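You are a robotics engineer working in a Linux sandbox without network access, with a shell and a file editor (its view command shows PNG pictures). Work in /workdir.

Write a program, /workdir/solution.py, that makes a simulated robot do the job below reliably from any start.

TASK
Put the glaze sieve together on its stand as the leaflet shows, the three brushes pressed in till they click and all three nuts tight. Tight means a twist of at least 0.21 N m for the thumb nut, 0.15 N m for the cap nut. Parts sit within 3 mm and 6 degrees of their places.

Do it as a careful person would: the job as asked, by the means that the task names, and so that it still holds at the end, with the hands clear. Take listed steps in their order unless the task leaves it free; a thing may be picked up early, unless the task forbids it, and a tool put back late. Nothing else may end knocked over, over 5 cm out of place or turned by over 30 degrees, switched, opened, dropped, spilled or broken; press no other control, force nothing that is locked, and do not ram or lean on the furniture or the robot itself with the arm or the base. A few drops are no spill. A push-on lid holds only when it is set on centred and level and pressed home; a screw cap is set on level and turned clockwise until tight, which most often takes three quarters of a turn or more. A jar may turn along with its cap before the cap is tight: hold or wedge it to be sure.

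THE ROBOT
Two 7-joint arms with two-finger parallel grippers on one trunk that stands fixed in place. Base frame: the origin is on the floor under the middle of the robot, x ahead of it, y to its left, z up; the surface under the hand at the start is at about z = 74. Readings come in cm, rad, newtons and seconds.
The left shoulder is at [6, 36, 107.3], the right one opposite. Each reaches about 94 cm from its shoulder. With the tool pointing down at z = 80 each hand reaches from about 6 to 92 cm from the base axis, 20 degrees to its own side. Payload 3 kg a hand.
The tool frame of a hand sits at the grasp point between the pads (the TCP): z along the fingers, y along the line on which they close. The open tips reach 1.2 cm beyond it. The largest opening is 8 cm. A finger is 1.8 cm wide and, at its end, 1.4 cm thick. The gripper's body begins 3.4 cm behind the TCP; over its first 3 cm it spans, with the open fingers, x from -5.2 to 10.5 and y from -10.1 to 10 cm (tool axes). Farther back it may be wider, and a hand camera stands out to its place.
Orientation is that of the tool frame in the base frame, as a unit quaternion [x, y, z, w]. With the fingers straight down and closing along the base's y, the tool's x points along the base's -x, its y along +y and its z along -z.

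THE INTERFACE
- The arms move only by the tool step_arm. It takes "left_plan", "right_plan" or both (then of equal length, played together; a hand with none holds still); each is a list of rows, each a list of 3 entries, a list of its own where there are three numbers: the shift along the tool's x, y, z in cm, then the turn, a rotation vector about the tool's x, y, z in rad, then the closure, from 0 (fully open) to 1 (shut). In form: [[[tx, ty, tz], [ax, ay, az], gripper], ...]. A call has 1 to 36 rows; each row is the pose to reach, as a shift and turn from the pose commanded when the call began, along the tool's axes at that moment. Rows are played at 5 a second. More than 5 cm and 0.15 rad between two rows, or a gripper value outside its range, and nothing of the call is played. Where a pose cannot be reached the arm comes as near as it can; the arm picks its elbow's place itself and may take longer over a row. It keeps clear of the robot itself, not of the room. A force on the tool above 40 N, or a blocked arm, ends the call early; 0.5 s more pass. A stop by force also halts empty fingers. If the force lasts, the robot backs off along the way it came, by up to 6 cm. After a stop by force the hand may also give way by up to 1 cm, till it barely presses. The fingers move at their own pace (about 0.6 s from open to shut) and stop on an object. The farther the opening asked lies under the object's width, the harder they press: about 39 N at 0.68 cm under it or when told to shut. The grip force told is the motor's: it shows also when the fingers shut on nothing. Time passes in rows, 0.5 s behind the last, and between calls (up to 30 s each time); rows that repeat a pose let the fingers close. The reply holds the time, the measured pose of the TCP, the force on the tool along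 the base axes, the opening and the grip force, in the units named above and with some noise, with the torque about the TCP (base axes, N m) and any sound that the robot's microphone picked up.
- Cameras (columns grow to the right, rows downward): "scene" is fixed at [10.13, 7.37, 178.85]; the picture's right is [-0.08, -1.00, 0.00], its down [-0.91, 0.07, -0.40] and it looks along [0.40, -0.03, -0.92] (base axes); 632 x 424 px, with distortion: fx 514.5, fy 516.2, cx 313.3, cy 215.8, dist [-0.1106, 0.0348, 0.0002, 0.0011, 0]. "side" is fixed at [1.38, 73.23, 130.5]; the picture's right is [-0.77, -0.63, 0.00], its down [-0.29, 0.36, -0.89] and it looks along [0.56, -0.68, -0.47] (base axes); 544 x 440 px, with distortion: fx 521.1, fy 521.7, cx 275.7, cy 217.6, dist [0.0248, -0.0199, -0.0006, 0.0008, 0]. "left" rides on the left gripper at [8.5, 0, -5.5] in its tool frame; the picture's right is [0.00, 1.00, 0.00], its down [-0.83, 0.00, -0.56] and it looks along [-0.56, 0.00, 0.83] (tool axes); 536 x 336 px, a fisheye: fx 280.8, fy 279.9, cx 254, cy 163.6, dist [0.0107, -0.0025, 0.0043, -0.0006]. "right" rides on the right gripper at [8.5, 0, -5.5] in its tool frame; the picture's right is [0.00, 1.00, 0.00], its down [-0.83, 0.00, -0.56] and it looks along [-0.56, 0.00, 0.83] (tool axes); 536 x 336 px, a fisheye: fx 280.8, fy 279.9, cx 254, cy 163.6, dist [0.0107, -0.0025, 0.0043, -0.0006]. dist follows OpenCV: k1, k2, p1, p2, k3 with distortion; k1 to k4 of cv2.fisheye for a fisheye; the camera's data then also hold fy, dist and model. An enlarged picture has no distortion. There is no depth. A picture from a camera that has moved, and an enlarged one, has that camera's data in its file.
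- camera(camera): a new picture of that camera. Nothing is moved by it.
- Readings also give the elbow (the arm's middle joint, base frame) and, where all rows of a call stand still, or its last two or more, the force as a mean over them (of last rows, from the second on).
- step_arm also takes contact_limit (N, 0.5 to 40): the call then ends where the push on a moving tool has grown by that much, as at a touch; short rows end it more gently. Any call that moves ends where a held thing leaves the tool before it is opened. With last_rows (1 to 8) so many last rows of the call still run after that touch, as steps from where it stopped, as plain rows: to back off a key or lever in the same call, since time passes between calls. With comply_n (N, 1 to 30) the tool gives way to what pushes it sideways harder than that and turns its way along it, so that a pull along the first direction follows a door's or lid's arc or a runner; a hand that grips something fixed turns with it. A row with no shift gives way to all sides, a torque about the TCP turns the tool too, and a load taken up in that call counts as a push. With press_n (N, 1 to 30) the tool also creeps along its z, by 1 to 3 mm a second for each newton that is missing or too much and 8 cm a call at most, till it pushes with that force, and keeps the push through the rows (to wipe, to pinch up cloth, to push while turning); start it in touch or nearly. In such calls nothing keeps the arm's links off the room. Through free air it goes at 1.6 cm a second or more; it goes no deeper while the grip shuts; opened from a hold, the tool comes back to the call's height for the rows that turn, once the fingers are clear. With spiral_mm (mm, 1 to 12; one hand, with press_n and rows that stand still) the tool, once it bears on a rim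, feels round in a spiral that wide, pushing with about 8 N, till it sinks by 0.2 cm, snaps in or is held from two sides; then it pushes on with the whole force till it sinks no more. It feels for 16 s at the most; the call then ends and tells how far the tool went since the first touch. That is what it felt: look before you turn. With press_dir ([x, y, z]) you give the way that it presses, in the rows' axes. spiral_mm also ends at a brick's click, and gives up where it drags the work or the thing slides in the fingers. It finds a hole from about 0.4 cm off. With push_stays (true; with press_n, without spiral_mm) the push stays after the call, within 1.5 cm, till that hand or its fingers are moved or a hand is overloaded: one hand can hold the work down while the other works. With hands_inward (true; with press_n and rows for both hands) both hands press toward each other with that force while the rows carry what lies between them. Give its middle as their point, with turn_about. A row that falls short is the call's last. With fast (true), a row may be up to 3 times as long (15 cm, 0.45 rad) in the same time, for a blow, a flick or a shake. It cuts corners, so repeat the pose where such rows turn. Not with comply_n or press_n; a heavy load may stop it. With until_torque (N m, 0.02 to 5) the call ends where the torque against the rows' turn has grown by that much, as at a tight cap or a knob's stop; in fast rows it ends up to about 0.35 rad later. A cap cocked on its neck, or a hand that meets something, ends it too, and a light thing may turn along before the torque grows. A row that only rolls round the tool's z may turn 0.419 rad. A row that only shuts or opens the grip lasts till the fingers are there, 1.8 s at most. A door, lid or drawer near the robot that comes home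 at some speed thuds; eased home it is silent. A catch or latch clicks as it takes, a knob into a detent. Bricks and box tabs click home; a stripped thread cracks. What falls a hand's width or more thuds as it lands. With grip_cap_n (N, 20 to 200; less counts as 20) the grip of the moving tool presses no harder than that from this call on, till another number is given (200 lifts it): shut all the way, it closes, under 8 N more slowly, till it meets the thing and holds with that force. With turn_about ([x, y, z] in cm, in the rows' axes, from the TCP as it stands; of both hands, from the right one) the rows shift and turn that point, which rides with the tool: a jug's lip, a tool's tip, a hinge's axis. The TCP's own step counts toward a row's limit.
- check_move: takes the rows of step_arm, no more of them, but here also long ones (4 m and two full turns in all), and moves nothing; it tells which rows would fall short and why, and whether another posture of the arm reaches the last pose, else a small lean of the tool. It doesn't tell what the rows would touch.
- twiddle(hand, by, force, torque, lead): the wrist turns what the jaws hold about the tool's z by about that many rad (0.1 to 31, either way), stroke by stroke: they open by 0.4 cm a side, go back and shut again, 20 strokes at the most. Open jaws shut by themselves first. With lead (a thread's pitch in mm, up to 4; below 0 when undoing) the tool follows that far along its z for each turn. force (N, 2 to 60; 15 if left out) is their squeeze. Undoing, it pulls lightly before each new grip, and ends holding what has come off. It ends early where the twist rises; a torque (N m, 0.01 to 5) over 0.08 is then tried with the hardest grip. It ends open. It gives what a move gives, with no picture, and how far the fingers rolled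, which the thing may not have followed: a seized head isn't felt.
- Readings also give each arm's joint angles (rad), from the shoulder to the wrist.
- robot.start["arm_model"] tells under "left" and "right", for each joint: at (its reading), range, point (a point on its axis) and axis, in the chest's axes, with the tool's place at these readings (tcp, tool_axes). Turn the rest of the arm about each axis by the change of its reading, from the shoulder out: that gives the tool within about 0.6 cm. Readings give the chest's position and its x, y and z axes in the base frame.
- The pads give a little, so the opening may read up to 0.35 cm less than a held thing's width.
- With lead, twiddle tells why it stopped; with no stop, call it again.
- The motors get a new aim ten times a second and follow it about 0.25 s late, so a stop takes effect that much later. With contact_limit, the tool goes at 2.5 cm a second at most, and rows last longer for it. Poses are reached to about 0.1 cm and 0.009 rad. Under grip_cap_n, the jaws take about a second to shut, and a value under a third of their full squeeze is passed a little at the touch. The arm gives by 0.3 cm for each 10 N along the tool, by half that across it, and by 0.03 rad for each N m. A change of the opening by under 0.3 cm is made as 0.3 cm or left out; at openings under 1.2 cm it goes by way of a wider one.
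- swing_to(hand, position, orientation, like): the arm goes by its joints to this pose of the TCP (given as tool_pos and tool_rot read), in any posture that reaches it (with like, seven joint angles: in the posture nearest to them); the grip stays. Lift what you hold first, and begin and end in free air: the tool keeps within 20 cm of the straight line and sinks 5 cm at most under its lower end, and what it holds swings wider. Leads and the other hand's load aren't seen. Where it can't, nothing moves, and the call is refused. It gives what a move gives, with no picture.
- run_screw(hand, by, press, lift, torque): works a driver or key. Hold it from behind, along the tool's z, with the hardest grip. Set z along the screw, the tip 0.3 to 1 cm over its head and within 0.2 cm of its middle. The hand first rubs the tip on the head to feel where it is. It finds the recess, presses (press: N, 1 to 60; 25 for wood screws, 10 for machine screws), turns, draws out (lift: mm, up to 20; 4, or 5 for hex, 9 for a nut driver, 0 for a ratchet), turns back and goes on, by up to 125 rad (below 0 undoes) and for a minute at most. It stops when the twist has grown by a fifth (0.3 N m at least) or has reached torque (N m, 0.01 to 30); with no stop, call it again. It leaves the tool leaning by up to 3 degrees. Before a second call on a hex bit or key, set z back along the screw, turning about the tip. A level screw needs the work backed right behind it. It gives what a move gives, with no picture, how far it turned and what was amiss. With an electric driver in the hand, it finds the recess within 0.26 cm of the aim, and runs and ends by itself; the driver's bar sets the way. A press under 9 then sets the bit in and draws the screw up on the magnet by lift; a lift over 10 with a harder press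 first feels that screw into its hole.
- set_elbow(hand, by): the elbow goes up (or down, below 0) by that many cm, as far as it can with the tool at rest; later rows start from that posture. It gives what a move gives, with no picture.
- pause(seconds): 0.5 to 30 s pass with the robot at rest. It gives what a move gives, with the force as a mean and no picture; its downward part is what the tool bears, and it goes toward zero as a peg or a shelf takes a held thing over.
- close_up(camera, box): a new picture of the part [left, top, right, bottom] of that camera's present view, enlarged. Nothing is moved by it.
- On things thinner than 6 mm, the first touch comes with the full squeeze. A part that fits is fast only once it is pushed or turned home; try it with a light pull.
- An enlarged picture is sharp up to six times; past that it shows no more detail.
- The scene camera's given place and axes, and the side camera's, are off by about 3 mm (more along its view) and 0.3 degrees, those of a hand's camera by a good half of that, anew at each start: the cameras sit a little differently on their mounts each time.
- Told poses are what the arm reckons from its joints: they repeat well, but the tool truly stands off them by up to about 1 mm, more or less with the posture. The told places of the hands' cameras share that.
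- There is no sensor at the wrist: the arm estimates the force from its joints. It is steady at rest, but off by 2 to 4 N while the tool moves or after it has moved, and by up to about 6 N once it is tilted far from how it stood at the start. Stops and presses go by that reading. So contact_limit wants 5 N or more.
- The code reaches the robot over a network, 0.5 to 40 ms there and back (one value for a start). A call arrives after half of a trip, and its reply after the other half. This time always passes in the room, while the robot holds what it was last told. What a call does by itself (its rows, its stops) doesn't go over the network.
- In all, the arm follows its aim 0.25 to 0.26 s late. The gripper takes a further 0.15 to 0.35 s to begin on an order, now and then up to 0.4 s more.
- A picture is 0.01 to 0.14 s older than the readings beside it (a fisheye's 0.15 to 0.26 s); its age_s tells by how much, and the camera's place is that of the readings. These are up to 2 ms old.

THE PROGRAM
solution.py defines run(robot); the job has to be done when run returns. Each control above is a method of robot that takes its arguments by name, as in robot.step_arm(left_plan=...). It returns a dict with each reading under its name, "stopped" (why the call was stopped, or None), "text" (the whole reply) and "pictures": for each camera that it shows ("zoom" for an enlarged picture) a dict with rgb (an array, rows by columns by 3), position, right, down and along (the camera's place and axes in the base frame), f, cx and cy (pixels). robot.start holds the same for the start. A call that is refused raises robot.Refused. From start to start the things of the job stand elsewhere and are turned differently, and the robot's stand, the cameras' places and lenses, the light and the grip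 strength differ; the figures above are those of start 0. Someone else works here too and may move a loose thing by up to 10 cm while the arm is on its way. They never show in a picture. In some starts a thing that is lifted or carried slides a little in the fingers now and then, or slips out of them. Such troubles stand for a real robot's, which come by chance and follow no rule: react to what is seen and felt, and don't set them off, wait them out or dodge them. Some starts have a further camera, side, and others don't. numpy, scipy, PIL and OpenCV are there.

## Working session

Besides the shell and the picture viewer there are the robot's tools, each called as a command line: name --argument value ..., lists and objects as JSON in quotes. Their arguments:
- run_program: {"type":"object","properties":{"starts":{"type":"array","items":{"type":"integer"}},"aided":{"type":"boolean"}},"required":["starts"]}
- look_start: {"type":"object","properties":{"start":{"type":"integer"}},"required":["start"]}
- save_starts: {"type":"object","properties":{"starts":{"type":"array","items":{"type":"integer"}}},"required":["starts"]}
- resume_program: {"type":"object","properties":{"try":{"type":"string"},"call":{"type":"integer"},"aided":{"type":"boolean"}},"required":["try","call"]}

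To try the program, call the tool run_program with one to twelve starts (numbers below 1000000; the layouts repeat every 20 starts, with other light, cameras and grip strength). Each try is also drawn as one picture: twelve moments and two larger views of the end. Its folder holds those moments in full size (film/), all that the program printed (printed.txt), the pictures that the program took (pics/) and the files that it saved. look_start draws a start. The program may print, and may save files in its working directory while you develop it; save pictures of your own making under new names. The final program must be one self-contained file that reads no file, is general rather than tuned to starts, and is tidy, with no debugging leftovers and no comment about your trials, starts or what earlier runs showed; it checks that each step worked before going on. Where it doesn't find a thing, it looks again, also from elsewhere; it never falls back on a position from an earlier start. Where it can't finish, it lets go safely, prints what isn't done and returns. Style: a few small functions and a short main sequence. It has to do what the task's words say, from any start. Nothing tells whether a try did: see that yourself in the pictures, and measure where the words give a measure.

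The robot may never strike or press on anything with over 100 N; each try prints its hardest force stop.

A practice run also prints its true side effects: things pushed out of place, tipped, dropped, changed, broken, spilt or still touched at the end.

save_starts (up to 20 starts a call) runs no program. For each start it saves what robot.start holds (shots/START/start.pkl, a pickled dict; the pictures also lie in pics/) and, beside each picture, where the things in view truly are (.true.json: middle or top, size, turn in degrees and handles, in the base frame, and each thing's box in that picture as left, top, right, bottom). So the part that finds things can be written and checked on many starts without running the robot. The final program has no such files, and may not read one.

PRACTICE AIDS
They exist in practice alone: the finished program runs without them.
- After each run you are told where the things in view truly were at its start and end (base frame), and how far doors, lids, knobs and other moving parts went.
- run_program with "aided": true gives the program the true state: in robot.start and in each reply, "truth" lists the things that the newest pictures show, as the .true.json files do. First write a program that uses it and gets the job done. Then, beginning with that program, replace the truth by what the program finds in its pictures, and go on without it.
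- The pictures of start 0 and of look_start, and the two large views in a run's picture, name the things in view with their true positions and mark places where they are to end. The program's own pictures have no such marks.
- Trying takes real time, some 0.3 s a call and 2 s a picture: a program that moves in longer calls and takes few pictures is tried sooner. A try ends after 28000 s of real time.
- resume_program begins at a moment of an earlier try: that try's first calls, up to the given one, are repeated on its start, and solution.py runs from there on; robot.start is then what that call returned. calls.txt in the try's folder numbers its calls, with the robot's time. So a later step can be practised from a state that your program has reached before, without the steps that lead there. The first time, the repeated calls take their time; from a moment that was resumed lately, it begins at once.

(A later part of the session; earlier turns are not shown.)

```bash
cd /workdir && cat src/d_job.py
```

```text
# ---------------------------------------------------------------- the bench

PARTS = ["screen", "rotor", *["brush"] * 3, "hopper", "bridge", "bush", *["thumb nut"] * 2, "crank", "cap nut"]


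@dataclass(eq=False)
class Part:
    kind: Kind
    frame: np.ndarray

    @property
    def middle(self):
        return moved(self.frame, self.kind.shape.middle)

    @property
    def top(self):
        return moved(self.frame, self.kind.shape.surface())[:, 2].max()


class Bench:
    """The two arms and what is known of the things before them."""

    def __init__(self, robot):
        self.robot, self.sounds, readings = robot, [], dict(robot.start)
        self.arms = [Arm(robot, side, readings, self.sounds) for side in ("left", "right")]
        self.correction = pose()
        self.stand = self.leaflet = self.scene = None
        self.loose, self.mounted, self.spots, self.tried = [], [], [], []

    def things(self, *but):
        fixed = [(shape, frame) for shape, frame in ((STAND, self.stand), (LEAFLET, self.leaflet)) if frame is not None]
        return fixed + [(part.kind.shape, part.frame) for part in self.mounted + self.loose if part not in but]

    def sky(self, *but, more=()):
        margin = [] if self.leaflet is None else [(LEAFLET, self.leaflet @ pose((-0.6, 0, 0.3)))]
        return Skyline([*self.things(*but), *margin, *more])

    def part(self, name):
        return next(part for part in self.mounted if part.kind.name == name)

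    def heard(self, *words):
        return any(word in sound for word in words for sound in self.sounds)

    def other(self, arm):
        return self.arms[1 - self.arms.index(arm)]

    def handiest(self, goal_of):
        """The arm for which its goal is the easiest; one that is near it already comes first."""
        return min(self.arms, key=lambda arm: arm.strain(goal_of(arm)) + 2 * (gap(arm.frame, goal_of(arm)) > 15))

    def park(self, *arms):
        for arm in arms or self.arms:
            try:
                if gap(arm.frame, arm.home) > 3:
                    arm.travel(arm.home, self.sky())
            except Trouble:
                arm.swing_home()

    def bring(self, arm, goal):
        """Takes a hand to a pose, coming down on it with care."""
        self.park(self.other(arm))
        arm.travel(goal, self.sky())
        above = raised(goal, arm.frame[2, 3] - goal[2, 3])
        if gap(above, goal) > 0.5:
            arm.move(above)
        arm.creep(goal)

    def overview(self, point=None, radius=0):
        """A picture from the scene camera: all of it, or enlarged round a point."""
        if point is None:
            data = self.scene = self.robot.camera(camera="scene")["pictures"]["scene"]
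        else:
            part = Picture(self.scene, self.correction).box(point, radius)
            data = self.robot.close_up(camera="scene", box=part)["pictures"]["zoom"]
        return Picture(data, self.correction, colour_cast(self.scene))

    def viewpoints(self, centre):
        """Cameras to search with, one after the other: the scene camera, then the hands' from all round."""
        self.park()
        yield self.overview, centre, 55, []
        for x, y in ((12, 8), (12, -8), (-14, -8), (-14, 8), (-12, 34), (10, 32), (10, -32), (-12, -34)):
            arm, spot = self.arms[y < 0], centre + (x, y, 0)
            hand = pose((-6, 0, 24), 0, 150, 180) if x > 0 else pose((-4, 0, 24), 0, 180)
            with suppress(Trouble):
                self.park(self.other(arm))
                arm.open(8)
                arm.travel(pose(spot, bearing(spot - arm.shoulder)) @ hand, self.sky())
            yield arm.view, spot, 22, [arm.body]

    def find_fixture(self, name, shape, centre, reach):
        turns = [pose(yaw=yaw) for yaw in np.arange(-32, 32, 50 / shape.radius)]
        for view, _, _, hand in self.viewpoints(on_table((58, 0))):
            best = 0, None
            for match, frame in scan(view(), shape, turns, centre, reach)[:3]:
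                with suppress(Trouble):
                    close = view(moved(frame, shape.middle), shape.radius + 1)
                    frame, share = fit(close, shape, frame, (0.4, 0.4, 0, 0, 0, 1.5), hand)
                    best = max(best, (match + share, frame), key=first)
            if best[0] > 0.7:
                return best[1]
        raise Trouble(f"the {name} is nowhere to be seen")

    def measure_stand(self):
        """Takes the stand's place from a hand's camera, and with it the error of the scene camera."""
        arm = self.arms[int(self.stand[1, 3] < 0)]
        for yaw in (0, 40, -40):
            self.bring(arm, self.stand @ pose(yaw=yaw) @ pose((5, 0, 24), 0, 180))
            frame, share = fit(arm.view(moved(self.stand, (0, 0, 8)), 15), STAND, self.stand, (0.6, 0.6, 0, 0, 0, 1), [arm.body])
            if share > 0.5:
                self.correction = pose(frame[:3, 3] - self.stand[:3, 3])
                self.stand, self.leaflet = frame, self.correction @ self.leaflet
                return
        raise Trouble("the stand can't be made out from near by")

    def sightings(self, view, whole, kind, count, centre, reach, things):
        """Looks closely at the likeliest places of a kind of part."""
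        tried = []
        for _, frame in islice(candidates(whole, kind.shape, kind.turns(), centre, reach, things), 40):
            spot = moved(frame, kind.shape.middle)
            if len(tried) < count + 3 and all(norm(spot - other) > 2.5 for other in tried):
                tried.append(spot)
                with suppress(Trouble):
                    sure, frame = recognise(view(spot, kind.shape.radius + 5), kind, frame, 3, things, bool(self.spots))
                    if sure > SURE:
                        yield sure, Part(kind, frame)

    def survey(self, thorough=False):
        """Finds the parts that are not on the stand yet; when thorough, it compares what all the viewpoints show."""
        wanted = Counter(PARTS) - Counter(part.kind.name for part in self.mounted)
        missing, seen = wanted, []
        for view, centre, reach, hand in self.viewpoints(self.stand[:3, 3]):
            whole, things = view(), self.things(*self.loose) + hand
            for name in wanted if thorough else missing:
                seen += self.sightings(view, whole, KINDS[name], wanted[name], centre, reach, things)
            missing, self.loose = wanted.copy(), []
            for _, part in sorted(seen, key=first, reverse=True):
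                if missing[part.kind.name] and distance_to(self.things(), part.middle) > 0.85:
                    self.loose.append(part)
                    missing -= Counter([part.kind.name])
            if not missing and not thorough:
                return

    def free_spot(self, kind, arms):
        """An open place for a part, between those where the parts lay and near to these arms."""
        others = np.vstack([moved(frame, shape.surface())[:, :2] for shape, frame in self.things()])

        def merit(spot):
            room = norm(others - spot[:2], axis=1).min() - min(kind.shape.high[:2])
            stretch = max(norm((spot - arm.shoulder)[:2]) for arm in arms)
            return np.interp(room, (-10, 2, 11), (-60, 2, 11)) - max(stretch - 66, 0) / 2
        return max(self.spots, key=merit)


def get_ready(bench):
    bench.park()
    bench.stand = bench.find_fixture("stand", STAND, on_table((58, 0)), 28)
    bench.leaflet = bench.find_fixture("leaflet", LEAFLET, bench.stand[:3, 3] + (22, 0, 0), 18)
    for arm in bench.arms:
        arm.calibrate()
    bench.measure_stand()
    bench.survey()
    bench.spots = [on_table((a.middle + b.middle) / 2) for a, b in combinations(bench.loose, 2)]


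# ---------------------------------------------------------------- picking up and setting down

@dataclass(eq=False)
class Plan:
    cost: float
    part: Part
    arm: Arm
    grip: Grip
    pick: np.ndarray
    place: np.ndarray = None


def hand_options(bench, sky, frames, grip):
    """For a part in each of these poses: the arms that can hold it so, with the cost and the hand's pose."""
    body = gripper(grip.opening)
    for ideal in (frame @ grip.hand for frame in frames):
        if abs(ideal[2, 1]) > 0.15 or ideal[2, 2] > -0.5:
            continue
        hand = above_table(ideal, grip)
        if gap(hand, ideal) > 1.1 or sky.room(moved(hand, body.surface(3)), 0.4) < 0:
            continue
        if (tightness := sky.tightness(moved(hand, body.surface(0.7)))) == np.inf:
            continue
        for arm in bench.arms:
            if (strain := arm.strain(hand)) < np.inf and sky.room(wrist := arm.wrist(hand), 0.8) > 0.1:
                yield tightness + strain + np.interp(sky.room(wrist), (0, 1, 4), (5, 1, 0)), arm, hand


def above_table(hand, grip):
    lowest = moved(hand, gripper(grip.opening).surface(0.7))[:, 2].min()
    return raised(hand, max(0, TABLE + 0.18 - lowest))


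def ways_to_take(bench, sky, part, fitting=False):
    """The ways to take hold of a part, the easiest first. One that has failed counts as harder."""
    def on_part(hand):
        pad = moved(inv(part.frame) @ hand, (0, 0, 0.6))
        return (pad > part.kind.shape.low).all() and (pad < part.kind.shape.high).all()

    def repeats(hand):
        return sum(gap(hand, old) < 2 and norm((hand - old)[:3, :3]) < 0.8 for old in bench.tried)

    return sorted((Plan(cost + grip.cost + gap(arm.frame, hand) / 100 + repeats(hand), part, arm, grip, hand)
                   for grip in part.kind.grips if grip.fitting or not fitting
                   for cost, arm, hand in hand_options(bench, sky, part.kind.alike(part.frame), grip)
                   if on_part(hand)), key=by_cost)


def effort_to_take(bench, sky, part):
    return min(map(by_cost, ways_to_take(bench, sky, part)), default=np.inf)


def ways_to_carry(bench, sky, part, targets, fitting=False):
    """The ways to take a part to one of the target poses, the easiest first."""
    places = lru_cache(None)(lambda grip: sorted(hand_options(bench, sky, targets, grip), key=first))
    plans = (replace(plan, cost=plan.cost + cost, place=hand) for plan in ways_to_take(bench, sky, part, fitting)
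             for cost, _, hand in [option for option in places(plan.grip) if option[1] is plan.arm][:2])
    return sorted(islice(plans, 150), key=by_cost)


def in_reach(bench, plans):
    for plan in plans[:40]:
        bench.park(bench.other(plan.arm))
        if plan.arm.reaches(raised(plan.pick, 15), plan.pick, raised(plan.pick, 15), raised(plan.place, 10), plan.place):
            return plan


def plan_to_seat(bench, part, seat):
    return in_reach(bench, ways_to_carry(bench, bench.sky(part), part, part.kind.alike(seat), True))


def plan_to_open_spot(bench, part, seat=None):
    """A plan to stand a part in the open: as nearly upright as can be, and turned so that it can be taken on."""
    kind, sky = part.kind, bench.sky(part)
    rests = [[kind.lying(0)]]
    if tilt_of(part.frame) > 135:
        rests.append([kind.lying(0, 90, spin) for spin in (0, 180)])
    if tilt_of(part.frame) > 45:
        rests.append(kind.alike(pose(-on_table(part.middle)) @ part.frame))
    takers = (bench.arms, *{(plan.arm,) for plan in ways_to_take(bench, sky, part)})
    for (better, rest), arms in product(zip([[], *rests], rests), takers):
        spot = bench.free_spot(kind, arms)
        turns = [pose(spot, yaw) for yaw in range(0, 360, 20)]
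        if better or seat is not None and kind.period:
            onward = [turn @ frame for frame in better for turn in turns] or kind.alike(seat)
            turns = [turn for turn in turns if ways_to_carry(bench, sky, Part(kind, turn @ rest[0]), onward, not better)]
        if plan := in_reach(bench, ways_to_carry(bench, sky, part, [turn @ frame for frame in rest for turn in turns])):
            return plan


def plan_to_make_room(bench, part):
    """A plan to move a neighbour that, alone or with a second one, keeps the hands from a part."""
    effort = effort_to_take(bench, bench.sky(part), part)
    near = sorted((other for other in bench.loose if other is not part),
                  key=lambda other: norm(other.middle - part.middle) - other.kind.shape.radius)[:4]
    for group in (*permutations(near, 1), *permutations(near, 2)):
        if effort_to_take(bench, bench.sky(part, *group), part) < effort - 1:
            if plan := plan_to_open_spot(bench, group[0]):
                return plan


def look_at(bench, arm, part):
    """Finds a loose part again with the hand's camera. Gives how far it is from where it was thought."""
    kind, others, best = part.kind, [*bench.things(part), arm.body], (0, part.frame, 0)
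    for reach in (2, 11):
        if best[0] < SURE + 0.03:
            sure, frame = recognise(arm.view(part.middle, kind.shape.radius + reach), kind, part.frame, reach, others)
            frame = nearest_spin(kind, frame, part.frame)
            shift = norm(moved(frame - part.frame, kind.shape.surface()), axis=1).max()
            best = max(best, (sure + 0.05 * (shift < 0.4), frame, shift), key=first)
    sure, part.frame, shift = best
    if sure < SURE - 0.04:
        raise Trouble(f"the {kind.name} is not where it was")
    return shift


def nearest_spin(kind, frame, like):
    """The pose, among those that are the same for this kind of part, which is turned most like another."""
    turn = (inv(frame) @ like)[:2, :2]
    spin = bearing((turn[0, 0] + turn[1, 1], turn[1, 0] - turn[0, 1]))
    return frame @ pose(yaw=spin - wrap(spin, kind.period) if kind.period else spin)


def viewing_height(bench, plan):
    """How far above its grip the hand is clear of the part, and its camera sees the part over the other things."""
    part, eye = plan.part, moved(plan.pick, HAND_CAMERA)
    least = max(part.top + 1.5 - moved(plan.pick, gripper(plan.grip.opening).surface())[:, 2].min(), TABLE + 9 - eye[2])
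    for height in least + np.arange(0, 15, 2):
        if distance_to(bench.things(part), np.linspace(on_table(part.middle), eye + (0, 0, height), 60)).min() > 0:
            return height
    return least


def pick_up(bench, plan):
    """Takes hold of the part, unless it turns out to lie elsewhere."""
    arm, part, hold, hover = plan.arm, plan.part, inv(plan.part.frame) @ plan.pick, viewing_height(bench, plan)
    bench.tried.append(plan.pick)
    arm.open(plan.grip.opening)
    bench.bring(arm, raised(plan.pick, hover))
    if look_at(bench, arm, part) > 0.6:
        return False
    pick = above_table(part.frame @ hold, plan.grip)
    arm.creep(raised(pick, hover - 1))
    arm.settle(pick)
    arm.grasp(part.kind, part.frame, plan.grip.width)
    bench.loose.remove(part)
    return True


def let_go(arm, opening):
    """Opens the fingers and lifts the hand off. Gives the part as it was left."""
    part = Part(arm.load, arm.frame @ arm.held)
    arm.open(opening)
    arm.move(raised(arm.frame, max(part.top + 3 - arm.frame[2, 3], 2)), step=0.8)
    return part


def stand_down(bench, arm, place):
< truncated lines 325-393 >
...h):
    """Stands in the open those small parts that no hand could get at once the sieve has grown."""
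    for part in [part for part in bench.loose if part.kind.shape.radius < 5]:
        earlier = PARTS[:PARTS.index(part.kind.name)]
        gone = [other for other in bench.loose if other.kind.name in earlier]
        sky = bench.sky(part, *gone, more=[(OUTLINES[name], bench.stand) for name in OUTLINES if name in earlier])
        for _ in range(4):
            if not gone or part not in bench.loose or effort_to_take(bench, sky, part) < 5.5:
                break
            if not (plan := plan_to_open_spot(bench, part) or plan_to_make_room(bench, part)):
                break
            restand(bench, plan)


# ---------------------------------------------------------------- setting parts in

@dataclass(eq=False)
class Seat:
    """Where a part goes: on which thing, and where on it as seen from above."""
    shape: Shape
    base: np.ndarray
    offset: np.ndarray
    play: float

    def target(self, kind):
        frame = self.base @ self.offset
        return pose((frame[0, 3], frame[1, 3], TABLE + kind.seat), yaw_of(frame))


def find_seat(bench, arm, picture, seat, part):
    others = [thing for thing in bench.things() if seat.shape not in thing[0]] + [arm.body, part]
    with suppress(Trouble):
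        base, share = fit(picture, seat.shape, seat.base, (0.1, 0.1, 0, 0, 0, seat.play), others)
        if share > 0.4:
            seat.base = base


def aim(bench, arm, seat):
    """Sees the held part and its seat in one picture. Gives the hand's pose with the part home."""
    kind, part = arm.load, arm.frame @ arm.held
    entry = raised(seat.target(kind), kind.rise)[:3, 3]
    picture = arm.view((entry + moved(part, kind.shape.middle)) / 2, kind.shape.radius + (6 if kind.shape is BRUSH else 2.5))
    upright = pose(arm.frame[:3, 3], yaw_of(arm.frame))
    seen, share = fit(picture, kind.shape, part, (0.12, 0.06, 0.25, 1, 3, 1.5), [*bench.things(), arm.body], upright)
    if share < 0.45:
        raise Trouble(f"the {kind.name} has shifted in the fingers")
    arm.held = inv(arm.frame) @ seen
    find_seat(bench, arm, picture, seat, (kind.shape, seen))
    return nearest_spin(kind, seat.target(kind), seen) @ inv(arm.held)


def set_in(bench, plan, seat):
    arm, kind, goal = plan.arm, plan.arm.load, plan.place

    def short():
        return arm.frame[2, 3] - goal[2, 3] - kind.slack

    bench.bring(arm, raised(goal, kind.rise + 1.6))
    for again in (False, True, True):
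        goal = aim(bench, arm, seat)
        arm.creep(raised(goal, kind.rise + 0.7))
        goal = aim(bench, arm, seat)
        arm.settle(raised(goal, kind.rise + 0.35))
        arm.lower(kind.rise + 0.6, 10)
        if short() > 0 and (again or short() < kind.rise / 5):
            arm.feel_in()
        if short() < 0:
            return
        arm.move(raised(goal, kind.rise + 1.6), step=0.5)
    raise Trouble(f"the {kind.name} does not go in")


def is_seated(bench, arm, part, seat):
    """Looks, from more than one side if need be, whether a part that was let go sits in its place."""
    kind, place = part.kind, arm.frame[:3, 3]
    for turn in (None, -60, 60):
        if turn:
            bench.bring(arm, arm.upright(place + (0, 0, 6), turn))
        picture = arm.view(part.middle, kind.shape.radius + (5 if kind.shape is BRUSH else 1.5))
        if kind.shape is BRUSH:
            find_seat(bench, arm, picture, seat, (kind.shape, part.frame))
        target = nearest_spin(kind, seat.target(kind), part.frame)
        seen, share = best_fit(picture, kind.shape, (target, raised(target, (part.frame - target)[2, 3])),
                               (0.15, 0.15, 0.2, 2, 2, 2), [*bench.things(), arm.body])
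        miss = (seen - target)[:3, 3]
        if share > 0.4 and norm(miss[:2]) < 0.4 and -0.4 < miss[2] < kind.slack and tilt_of(seen) < 9:
            part.frame = target
            return True
    return False


def leave_seated(bench, plan, seat):
    """Lets go of a part that was set in. One that does not stay home is taken again and eased down."""
    arm, kind, hand = plan.arm, plan.arm.load, plan.arm.frame
    for _ in range(3):
        part = let_go(arm, plan.grip.opening)
        if is_seated(bench, arm, part, seat):
            return part
        bench.bring(arm, raised(hand, 0.4))
        arm.grasp(kind, raised(part.frame, 0.4), plan.grip.width)
        arm.feel_in()
    raise Trouble(f"the {kind.name} does not sit in its place")


def mount(bench, name, on=STAND, at=(0, 0), yaw=0, finish=None):
    """Sets a part onto the stand or onto a part that is there; `finish` is done before the hand lets go."""
    base = next((part for part in bench.mounted if on in part.kind.shape), None)
    seat = Seat(on, base.frame if base else bench.stand, pose((*at, 0), yaw), 4 if on in ROTOR else 0.3)
    bring_forward(bench)
    plan = fetch(bench, name, seat.target(KINDS[name]))
    bench.sounds.clear()
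    set_in(bench, plan, seat)
    if finish:
        finish(bench, plan.arm, seat)
    bench.mounted.append(leave_seated(bench, plan, seat))
    bench.tried.clear()
    if base:
        base.frame = seat.base


def put_away(bench, arm):
    """Stands the held part in the open; where the straight way fails, it goes round by the arm's home."""
    place = pose(bench.free_spot(arm.load, [arm]) - (arm.frame @ arm.held)[:3, 3]) @ arm.frame
    for _ in range(3):
        with suppress(Trouble):
            stand_down(bench, arm, place)
        if not arm.load:
            return
        bench.park(arm)
    raise Trouble(f"the {arm.load.name} can't be put down")


def free_hands(bench):
    """Lets go of everything and takes both hands away."""
    for arm in bench.arms:
        if arm.load:
            put_away(bench, arm)
        if arm.closure == 1:
            arm.open(min(arm.width + 1.5, 8))
        if (rise := TABLE + 15 - arm.frame[2, 3]) > 0:
            arm.follow(arm.line(arm.frame, raised(arm.frame, rise), 1))
    bench.park()


# ---------------------------------------------------------------- the steps

def mount_rotor(bench):
    mount(bench, "rotor", on=SCREEN, yaw=yaw_of(bench.stand) + 60 - yaw_of(bench.part("screen").frame))


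def press_brush(bench):
    """Presses the brush that was just set into its ring with the shut fingers, till it clicks.

    The upright hand backs the shaft meanwhile: else the rotor tips and the screen takes the push.
    """
    brush = bench.mounted[-1]
    outward = bearing(brush.middle - bench.part("rotor").frame[:3, 3])
    above = pose(brush.frame[:3, 3] + (0, 0, 5.25), outward, 190)
    arm = bench.handiest(lambda _: above)
    arm.open(0)
    bench.bring(arm, above)
    for inward, force in ((0.25, 22), (0.4, 28), (0.1, 32), (0.55, 32), (0.25, 34)):
        if not bench.heard("snap", "click"):
            arm.settle(pose(above[:3, 3] - inward * heading(outward), outward, 180))
            arm.lower(2.5, force)
            arm.move(raised(arm.frame, 0.6), above, step=0.5)
    if not bench.heard("snap", "click"):
        raise Trouble("the brush does not click")


def press_bush(bench):
    """Presses the bush home with the finger tips, one on each side of the shaft, and feels how high it stands."""
    place = bench.part("bush").frame[:3, 3] + (0, 0, 3.45)
    arm = bench.handiest(lambda arm: arm.upright(place))
    arm.open(2.1)
    bench.bring(arm, raised(arm.upright(place), 3))
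    arm.settle(raised(arm.upright(place), 1.2))
    arm.lower(2.8, 30)
    if arm.frame[2, 3] > place[2] + 0.2:
        raise Trouble("the bush does not go home")
    arm.move(raised(arm.frame, 4), step=0.8)


def read_rotor(bench):
    """Measures how the rotor is turned: the square on its shaft leaves four ways, and the rings tell which."""
    rotor = bench.part("rotor")
    square = moved(rotor.frame, SQUARE.middle)
    arm = bench.handiest(lambda arm: arm.upright(square))
    arm.open(5)
    bench.bring(arm, arm.upright(square) @ pose((-3, 0, -5.2)))
    others = [*bench.things(rotor), arm.body]
    frame, share = best_fit(arm.view(square, 2.2), SQUARE, [rotor.frame @ pose(yaw=yaw) for yaw in range(0, 90, 10)],
                            (0.22, 0.22, 0, 0, 0, 4), others)
    if share < 0.66:
        raise Trouble("the square of the shaft can't be made out")
    picture = arm.view(rotor.middle, 7)
    rotor.frame = max((frame @ pose(yaw=yaw) for yaw in range(0, 360, 90)),
                      key=lambda way: fit(picture, ROTOR, way, (0, 0, 0, 1.5, 1.5, 1), others, pose(square))[1])


def blocking_poses(bench, helper, direction):
    """The way of a level hand whose open fingers go round the knob of a crank that points in this direction."""
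    return [helper.home, pose((55, 36 * helper.sign, 108), -90 * helper.sign, 135),
            *(pose(bench.stand[:3, 3] + out * heading(direction) + (0, 0, up), direction + 180, 80)
              for out, up in ((19, 32), (19, 19.2), (11, 19.2), (5.8, 19.2)))]


def turn_to_helper(bench, arm, seat):
    """Turns the crank that was just set on to where one hand can hold it while the other reaches the shaft."""
    now, axis = yaw_of(arm.frame @ arm.held), pose(seat.base[:3, 3])

    def effort(option):
        helper, turn = option
        turner = bench.other(helper)
        return (max(map(helper.strain, blocking_poses(bench, helper, now + turn))) + abs(turn) / 150
                + turner.strain(turner.upright(arm.frame[:3, 3])))

    options = [(helper, (yaw_of(bench.stand) + helper.sign * side - now) % 360 - back)
               for helper, side, back in product(bench.arms, (58, 122), (0, 360))]
    for helper, turn in sorted(options, key=effort):
        turns = [axis @ pose(yaw=angle) @ inv(axis) for angle in np.linspace(0, turn, int(abs(turn) / 5) + 2)]
        twist = arm.twist(arm.frame[:3, 3], yaw_of(arm.frame)) + turn
        if abs(twist) < 158 and helper.reaches(*blocking_poses(bench, helper, now + turn)):
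            arm.move(*(step @ raised(arm.frame, 0.15) for step in turns))
            seat.base = turns[-1] @ seat.base
            return
    raise Trouble("no hand can hold the crank")


def close_on(bench, arm, nut):
    """Puts an upright, open hand round a nut that sits on its thread."""
    def hand():
        return arm.upright(nut.frame[:3, 3] + (0, 0, 1.5))
    if gap(arm.frame, hand()) > 1:
        arm.open(4.2)
        bench.bring(arm, raised(hand(), 2.5))
        find_nut(bench, arm, nut)
        arm.settle(raised(hand(), 2.5))
    arm.settle(hand())


def find_nut(bench, arm, nut):
    seen, share = fit(arm.view(nut.middle, 3.5), nut.kind.shape, nut.frame, (0.1, 0.1, 0.25, 0, 0, 0), [arm.body])
    if share < 0.4:
        raise Trouble(f"the {nut.kind.name} is not on its thread")
    nut.frame = seen


def tighten(bench, arm, nut, pitch, torque, height):
    for _ in range(8):
        close_on(bench, arm, nut)
        reply = arm.call("twiddle", hand=arm.side, by=15, force=15, torque=torque, lead=pitch)
        find_nut(bench, arm, nut)
        if "torque asked" in (reply["stopped"] or "") and nut.frame[2, 3] < TABLE + height + 0.25:
            return
    raise Trouble(f"the {nut.kind.name} does not get tight")


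def tighten_thumb_nut(bench):
    nut = bench.mounted[-1]
    arm = bench.arms[int(moved(inv(bench.stand), nut.middle)[1] < 0)]
    tighten(bench, arm, nut, pitch=1.25, torque=0.32, height=14.2)


def mount_crank(bench):
    read_rotor(bench)
    mount(bench, "crank", on=SQUARE, yaw=-90, finish=turn_to_helper)


def crank_direction(bench):
    """Sees from above where the crank points."""
    bench.park()
    crank = bench.part("crank")
    axis = crank.frame[:3, 3]
    picture = bench.overview(axis, 9)
    for _, frame in scan(picture, CRANK, [pose(yaw=yaw) for yaw in range(0, 360, 5)], axis, 1)[:3]:
        frame, share = fit(picture, CRANK, frame, (0.2, 0.2, 0, 0, 0, 2))
        if share > 0.4:
            crank.frame = pose(axis, yaw_of(frame))
            return yaw_of(frame)
    raise Trouble("the crank can't be made out on the shaft")


def tighten_cap_nut(bench):
    """One hand turns the cap nut while the other keeps the crank from turning along."""
    nut, direction = bench.part("cap nut"), crank_direction(bench)
    helper = bench.arms[int(wrap(direction - yaw_of(bench.stand)) < 0)]
    arm, (*way, at_knob) = bench.other(helper), blocking_poses(bench, helper, direction)
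    close_on(bench, arm, nut)
    helper.open(3.4)
    helper.move(*way, step=2.5)
    try:
        helper.creep(at_knob)
        helper.open(2.4)
        tighten(bench, arm, nut, pitch=1.0, torque=0.25, height=16.85)
    finally:
        helper.open(3.4)
        helper.move(way.pop(), step=1)
        helper.move(*reversed(way))


def point_crank(bench):
    """Turns the crank clockwise by the cap nut till it points to the right, as in the leaflet's view from above."""
    nut = bench.part("cap nut")
    arm = bench.handiest(lambda arm: arm.upright(nut.middle))
    for _ in range(3):
        turn = crank_direction(bench) - yaw_of(bench.stand) + 90
        if abs(wrap(turn)) < 5:
            return
        close_on(bench, arm, nut)
        arm.call("twiddle", hand=arm.side, by=max(float(np.radians(turn % 360 - 2)), 0.1), force=15)
    raise Trouble("the crank does not point to the right")


STEPS = [
    ("screen", partial(mount, name="screen")),
    ("rotor", mount_rotor),
    *(step for n, ring in enumerate(RINGS, 1) for step in (
        (f"brush {n}", partial(mount, name="brush", on=ROTOR, at=ring)),
        (f"pressing brush {n} in", press_brush))),
    ("hopper", partial(mount, name="hopper", on=SCREEN)),
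    ("bridge", partial(mount, name="bridge", yaw=90)),
    ("bush", partial(mount, name="bush", on=BRIDGE)),
    ("pressing the bush in", press_bush),
    *(step for side, y in (("left", POST), ("right", -POST)) for step in (
        (f"{side} thumb nut", partial(mount, name="thumb nut", at=(0, y))),
        (f"tightening the {side} thumb nut", tighten_thumb_nut))),
    ("crank", mount_crank),
    ("cap nut", partial(mount, name="cap nut", on=SQUARE)),
    ("tightening the cap nut", tighten_cap_nut),
    ("turning the crank to the right", point_crank)]


def attempt(bench, step):
    """Does a step. After a mishap it lets go, looks where the parts are now and tries again."""
    for thorough in (False, False, True, False, True):
        try:
            return step(bench)
        except Trouble as trouble:
            print(f"{trouble}; looking again")
        free_hands(bench)
        bench.survey(thorough)
    step(bench)


def run(robot):
    bench, to_do = Bench(robot), list(STEPS)
    try:
        get_ready(bench)
        while to_do:
            attempt(bench, to_do[0][1])
            to_do.pop(0)
        print("The sieve is together.")
    except (Trouble, robot.Refused) as trouble:
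        print(f"Stopped: {trouble}. Not done: {', '.join(map(first, to_do))}.")
    with suppress(Trouble, robot.Refused):
        free_hands(bench)
```

```bash
cd /workdir && W=260 ./lg 044 500 'MOUNT tightening the left' 70; ls runs 2>/dev/null | tail -3; cat lg; cat vf.py
```

```text
 676 575 === MOUNT tightening the left thumb nut call 378
 679 581 fit find_nut p081 NUT 0.74 [49.61 17.52 89. ] y46.6 t0.0 d [ 0.07 -0.13 0. ] ERR [ 0.01 -0.18 0.05] y25 t0
 723 639 twiddle 388 left {'by': 15} [49.55, 17.65, 90.23] F [2.2, 0.7, 2.4] w 4.54 ['fingers rolled: 14.992', 'strokes: 6']
 725 640 fit find_nut p082 NUT 0.70 [49.53 17.69 88.79] y46.6 t0.0 d [-0.08 0.18 -0.21] ERR [-0.07 -0.01 0.14] y-115 t0
 769 701 twiddle 394 left {'by': 15} [49.57, 17.64, 90.06] F [0.1, -0.1, 2.7] w 4.47 ['fingers rolled: 14.992', 'strokes: 6']
 770 702 fit find_nut p083 NUT 0.65 [49.45 17.72 88.41] y46.6 t0.0 d [-0.08 0.02 -0.38] ERR [-0.15 0.02 0.06] y107 t0
 856 775 twiddle 398 left {'by': 15} [49.57, 17.59, 89.9] F [1.8, 0.8, 0.4] w 4.58 ['fingers rolled: 14.05', 'strokes: 7']
 857 776 fit find_nut p084 NUT 0.66 [49.51 17.65 88.34] y46.6 t0.0 d [ 0.06 -0.07 -0.07] ERR [-0.09 -0.05 0.09] y10 t0
 920 817 twiddle 402 left {'by': 15} [49.62, 17.59, 89.83] F [2.9, -0.1, 1.5] w 4.47 ['fingers rolled: 3.665', 'strokes: 5', 'stopped: the twist at the wrist rose to the torque asked for']
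 922 818 fit find_nut p085 NUT 0.70 [49.61 17.64 88.31] y46.6 t0.0 d [ 0.1 -0. -0.03] ERR [ 0.01 -0.06 0.06] y6 t0
 922 818 tighten ok
 922 818 === MOUNT right thumb nut call 404
 923 818 in_reach plan_to_seat 150 thumb nut 2.4 left [ 38. 9. 76. -20. 0. -27.] [ 52. -2. 91. -134. 0. -27.]
 926 825 elbow left [38.29, 8.88, 90.68] [-0.24 -0.12 0.77]
 930 831 recognise p086 thumb nut r2 0.73 [38.3 9. 74. ] y0.0 t0.0
 930 831 look_at ok 0.13
 933 836 pick_up ok
 936 840 elbow left [38.35, 9.05, 89.12] [-1.14 0.2 1.66]
 941 847 elbow left [51.68, -1.62, 92.98] [0.44 0.36 0.14]
 944 848 fit aim p087 NUT 0.88 [51.7 -1.67 91.25] y-113.9 t0.6 d [0.1 0.02 0.12] ERR [-0. -0.07 0.1 ] y100 t0
 944 848 fit find_seat p087 STAND 0.66 [50.4 7.77 74. ] y5.9 t0.0 d [-0.19 -0.2 0. ] 
 944 848 aim goal [ 51.35 -1.91 90.61 -134.05 -0.16 -27.52] held [0.79 0.02 1.4 ]
 947 851 fit aim p088 NUT 0.86 [51.42 -1.85 90.3 ] y-113.9 t0.3 d [0.02 0.06 0.01] ERR [ 0.02 -0.05 0.15] y100 t0
 947 851 fit find_seat p088 STAND 0.71 [50.34 7.68 74. ] y5.8 t0.0 d [-0.06 -0.09 0. ] 
 947 851 aim goal [ 51.24 -2.01 90.59 -134.01 -0.02 -27.5 ] held [0.81 0.02 1.38]
 950 854 step_arm 429 left {'cl': 10} [51.24, -2.06, 91.39] F [0.0, 0.6, 1.1] w 2.89 ["row 6 (left hand): CONTACT
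 953 856 fit aim p089 NUT 0.88 [51.29 -1.95 91.17] y-114.0 t0.1 d [ 0.01 -0.02 -0.05] ERR [-0.01 -0.05 0.12] y100 t0
 953 856 fit find_seat p089 STAND 0.65 [50.39 7.72 74. ] y5.9 t0.0 d [0.05 0.04 0. ] 
 953 856 aim goal [ 51.3 -1.96 90.62 -134.07 -0.11 -27.84] held [0.82 0.04 1.39]
 956 858 fit aim p090 NUT 0.89 [51.42 -2. 90.31] y-114.0 t0.1 d [-0.01 -0.03 0.04] ERR [0.02 0. 0.16] y100 t0
 956 858 fit find_seat p090 STAND 0.69 [50.33 7.62 74. ] y5.8 t0.0 d [-0.06 -0.1 0. ] 
 956 858 aim goal [ 51.23 -2.03 90.61 -134.06 -0.13 -27.67] held [0.8 0.06 1.4 ]
 961 864 step_arm 442 left {'cl': 10} [51.24, -2.06, 91.36] F [0.4, -0.2, 1.6] w 2.89 ["row 7 (left hand): CONTACT
 967 872 step_arm 443 left {'press_n': 9} [51.61, -1.73, 90.74] F [0.5, -1.5, 2.3] w 2.87 ['the left tool went since the first touch: [0.35, 0.35, -0.64]', 'row 10 (left hand): it sank and bears again, or is held from two sides; the commanded pose is now the m
 967 872 set_in ok
 971 875 fit is_seated p091 NUT 0.76 [51.58 -1.75 89.04] y-113.9 t0.4 d [0.28 0.27 0.04] ERR [-0.12 -0.15 0.09] y99 t0
 971 875 fit is_seated p091 NUT 0.76 [51.58 -1.76 89.04] y-113.9 t0.5 d [ 0.27 0.27 -0.09] ERR [-0.13 -0.16 0.09] y99 t0
 971 875 leave_seated ok
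 971 875 === MOUNT tightening the left thumb nut call 447
 981 894 fit find_nut p092 NUT 0.42 [51.35 -2.07 89.33] y-113.9 t0.0 d [ 0.04 -0.04 0.33] ERR [-0.35 -0.47 0.38] y99 t0
1025 953 twiddle 461 right {'by': 15} [51.64, -1.6, 90.56] F [0.3, -0.8, 2.0] w 4.47 ['fingers rolled: 14.992', 'strokes: 6']
1026 954 fit find_nut p093 NUT 0.24 [51.24 -2.1 89.27] y-113.9 t0.0 d [-0.1 -0.03 -0.06] ERR [-0.46 -0.5 0.62] y-43 t0
1026 954 tighten TROUBLE the thumb nut is not on its thread
1030 963 elbow right [34.98, -55.01, 109.86] [-0.44 -0.66 -0.13]
1030 963 free_hands ok
1052 981 fit find_nut p102 NUT 0.53 [51.59 -1.96 89.05] y-113.9 t0.0 d [ 0.24 0.11 -0.27] ERR [-0.11 -0.36 0.4 ] y-43 t0
1093 1043 twiddle 491 right {'by': 15} [51.67, -1.67, 90.29] F [-0.2, 0.6, 2.7] w 4.52 ['fingers rolled: 14.992', 'strokes: 6']
1094 1044 fit find_nut p103 NUT 0.34 [51.78 -1.82 89.2 ] y-113.9 t0.0 d [0.19 0.15 0.15] ERR [ 0.08 -0.22 0.85] y177 t0
1094 1044 tighten TROUBLE the thumb nut is not on its thread
1099 1053 elbow right [35.1, -54.97, 109.88] [-0.5 -0.66 -0.07]
1099 1053 free_hands ok
1119 1070 fit find_nut p110 NUT 0.67 [51.58 -1.88 88.46] y-113.9 t0.0 d [-0.01 0.09 -0.6 ] ERR [-0.12 -0.28 0.11] y177 t0
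1169 1122 twiddle 514 right {'by': 15} [51.71, -1.63, 89.83] F [-1.3, -1.2, 1.5] w 4.55 ['fingers rolled: 8.046', 'strokes: 6', 'stopped: the twist at the wrist rose to the torque asked for']
1171 1123 fit find_nut p111 NUT 0.73 [51.7 -1.63 88.11] y-113.9 t0.0 d [ 0.12 0.25 -0.35] ERR [-0. -0.03 -0.14] y81 t0
1171 1123 tighten ok
1171 1123 === MOUNT crank call 516
1177 1132 fit <lambda> p113 ROTOR 0.77 [50.49 7.94 82.2 ] y64.7 t0.1 d [ 0.01 -0.02 0. ] ERR [-0.05 -0.1 -0.05] y-25 t0
1178 1132 fit <lambda> p113 ROTOR 0.56 [50.46 7.91 82.2 ] y154.7 t0.3 d [-0.03 -0.04 0. ] ERR [-1.18 -0.51 -0.05] y-25 t0
1178 1132 fit <lambda> p113 ROTOR 0.47 [50.4 7.7 82.21] y-114.7 t1.8 d [-0.09 -0.26 0.01] ERR [-0.8 -1.71 -0.02] y-25 t0
1178 1132 fit <lambda> p113 ROTOR 0.53 [50.43 8.01 82.2 ] y-24.5 t0.5 d [-0.06 0.05 0. ] ERR [ 0.32 -1.17 -0.06] y-25 t0
1178 1132 read_rotor [50.49 7.96 82.2 ] y65.0 t0.0
1178 1132 in_reach plan_to_seat 0 None
1180 1132 in_reach plan_to_open_spot 150 crank 2.9 right [68. 2. 78. 33. 0. 0.] [ 44. -16. 78. 80. 0. 0.]
1187 1144 recognise p114 crank r2 0.65 [69.6 6.65 74. ] y-107.6 t0.0
1187 1144 look_at ok 0.10
1191 1153 pick_up ok
1199 1164 step_arm 544 right {'cl': 7} [44.56, -16.06, 77.66] F [0.5, -1.3, 2.5] w 1.79 ["row 10 (right hand): CONTACT
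1203 1168 recognise p115 crank r2 0.66 [ 42.01 -11.55 74. ] y-61.2 t0.0
1203 1168 look_at ok 0.08
1203 1168 stand_down ok
044_start615
044_start617
044_start619
#!/bin/sh
# lg RUN START [pattern-from] [n]: brief log
f=runs/$1_start$2/log.txt
awk -v p="$3" 'p==""||$0~p{on=1} on' $f | grep -v ' r3 \|fit_leaning\|readings_of' | sed "s/the force on the tool changed by as much as was asked.*/CONTACT/; s/stopped in //; s/contact_limit/cl/; s/array//g; s/  */ /g; s/ hand would fall short//" | cut -c1-${W:-170} | head -${4:-60}
# vf.py RUN START n n n ... : overlay best fit of each picture -> v/a.png  (n+'r' = raw)
from lib import *
E=runfits(sys.argv[1],sys.argv[2]); ims=[]; lab=[]
for a in sys.argv[3:]:
    es=[e for e in E if e['n']==int(a.rstrip('r'))]; best={}
    for e in es:
        if e['shape'] not in best or e['share']>best[e['shape']]['share']: best[e['shape']]=e
    ims.append(draw(picof(es[0]),[] if a[-1]=='r' else [(globals()[e['shape']],e['out']) for e in best.values() if e['shape']!='pads'],s=1)); lab.append(a+' '+' '.join('%s %.2f'%(e['shape'],e['share']) for e in best.values()))
n=len(ims); sheet(ims,min(n,4),'v/a.png',min(560,1280//min(n,4)),lab)
```

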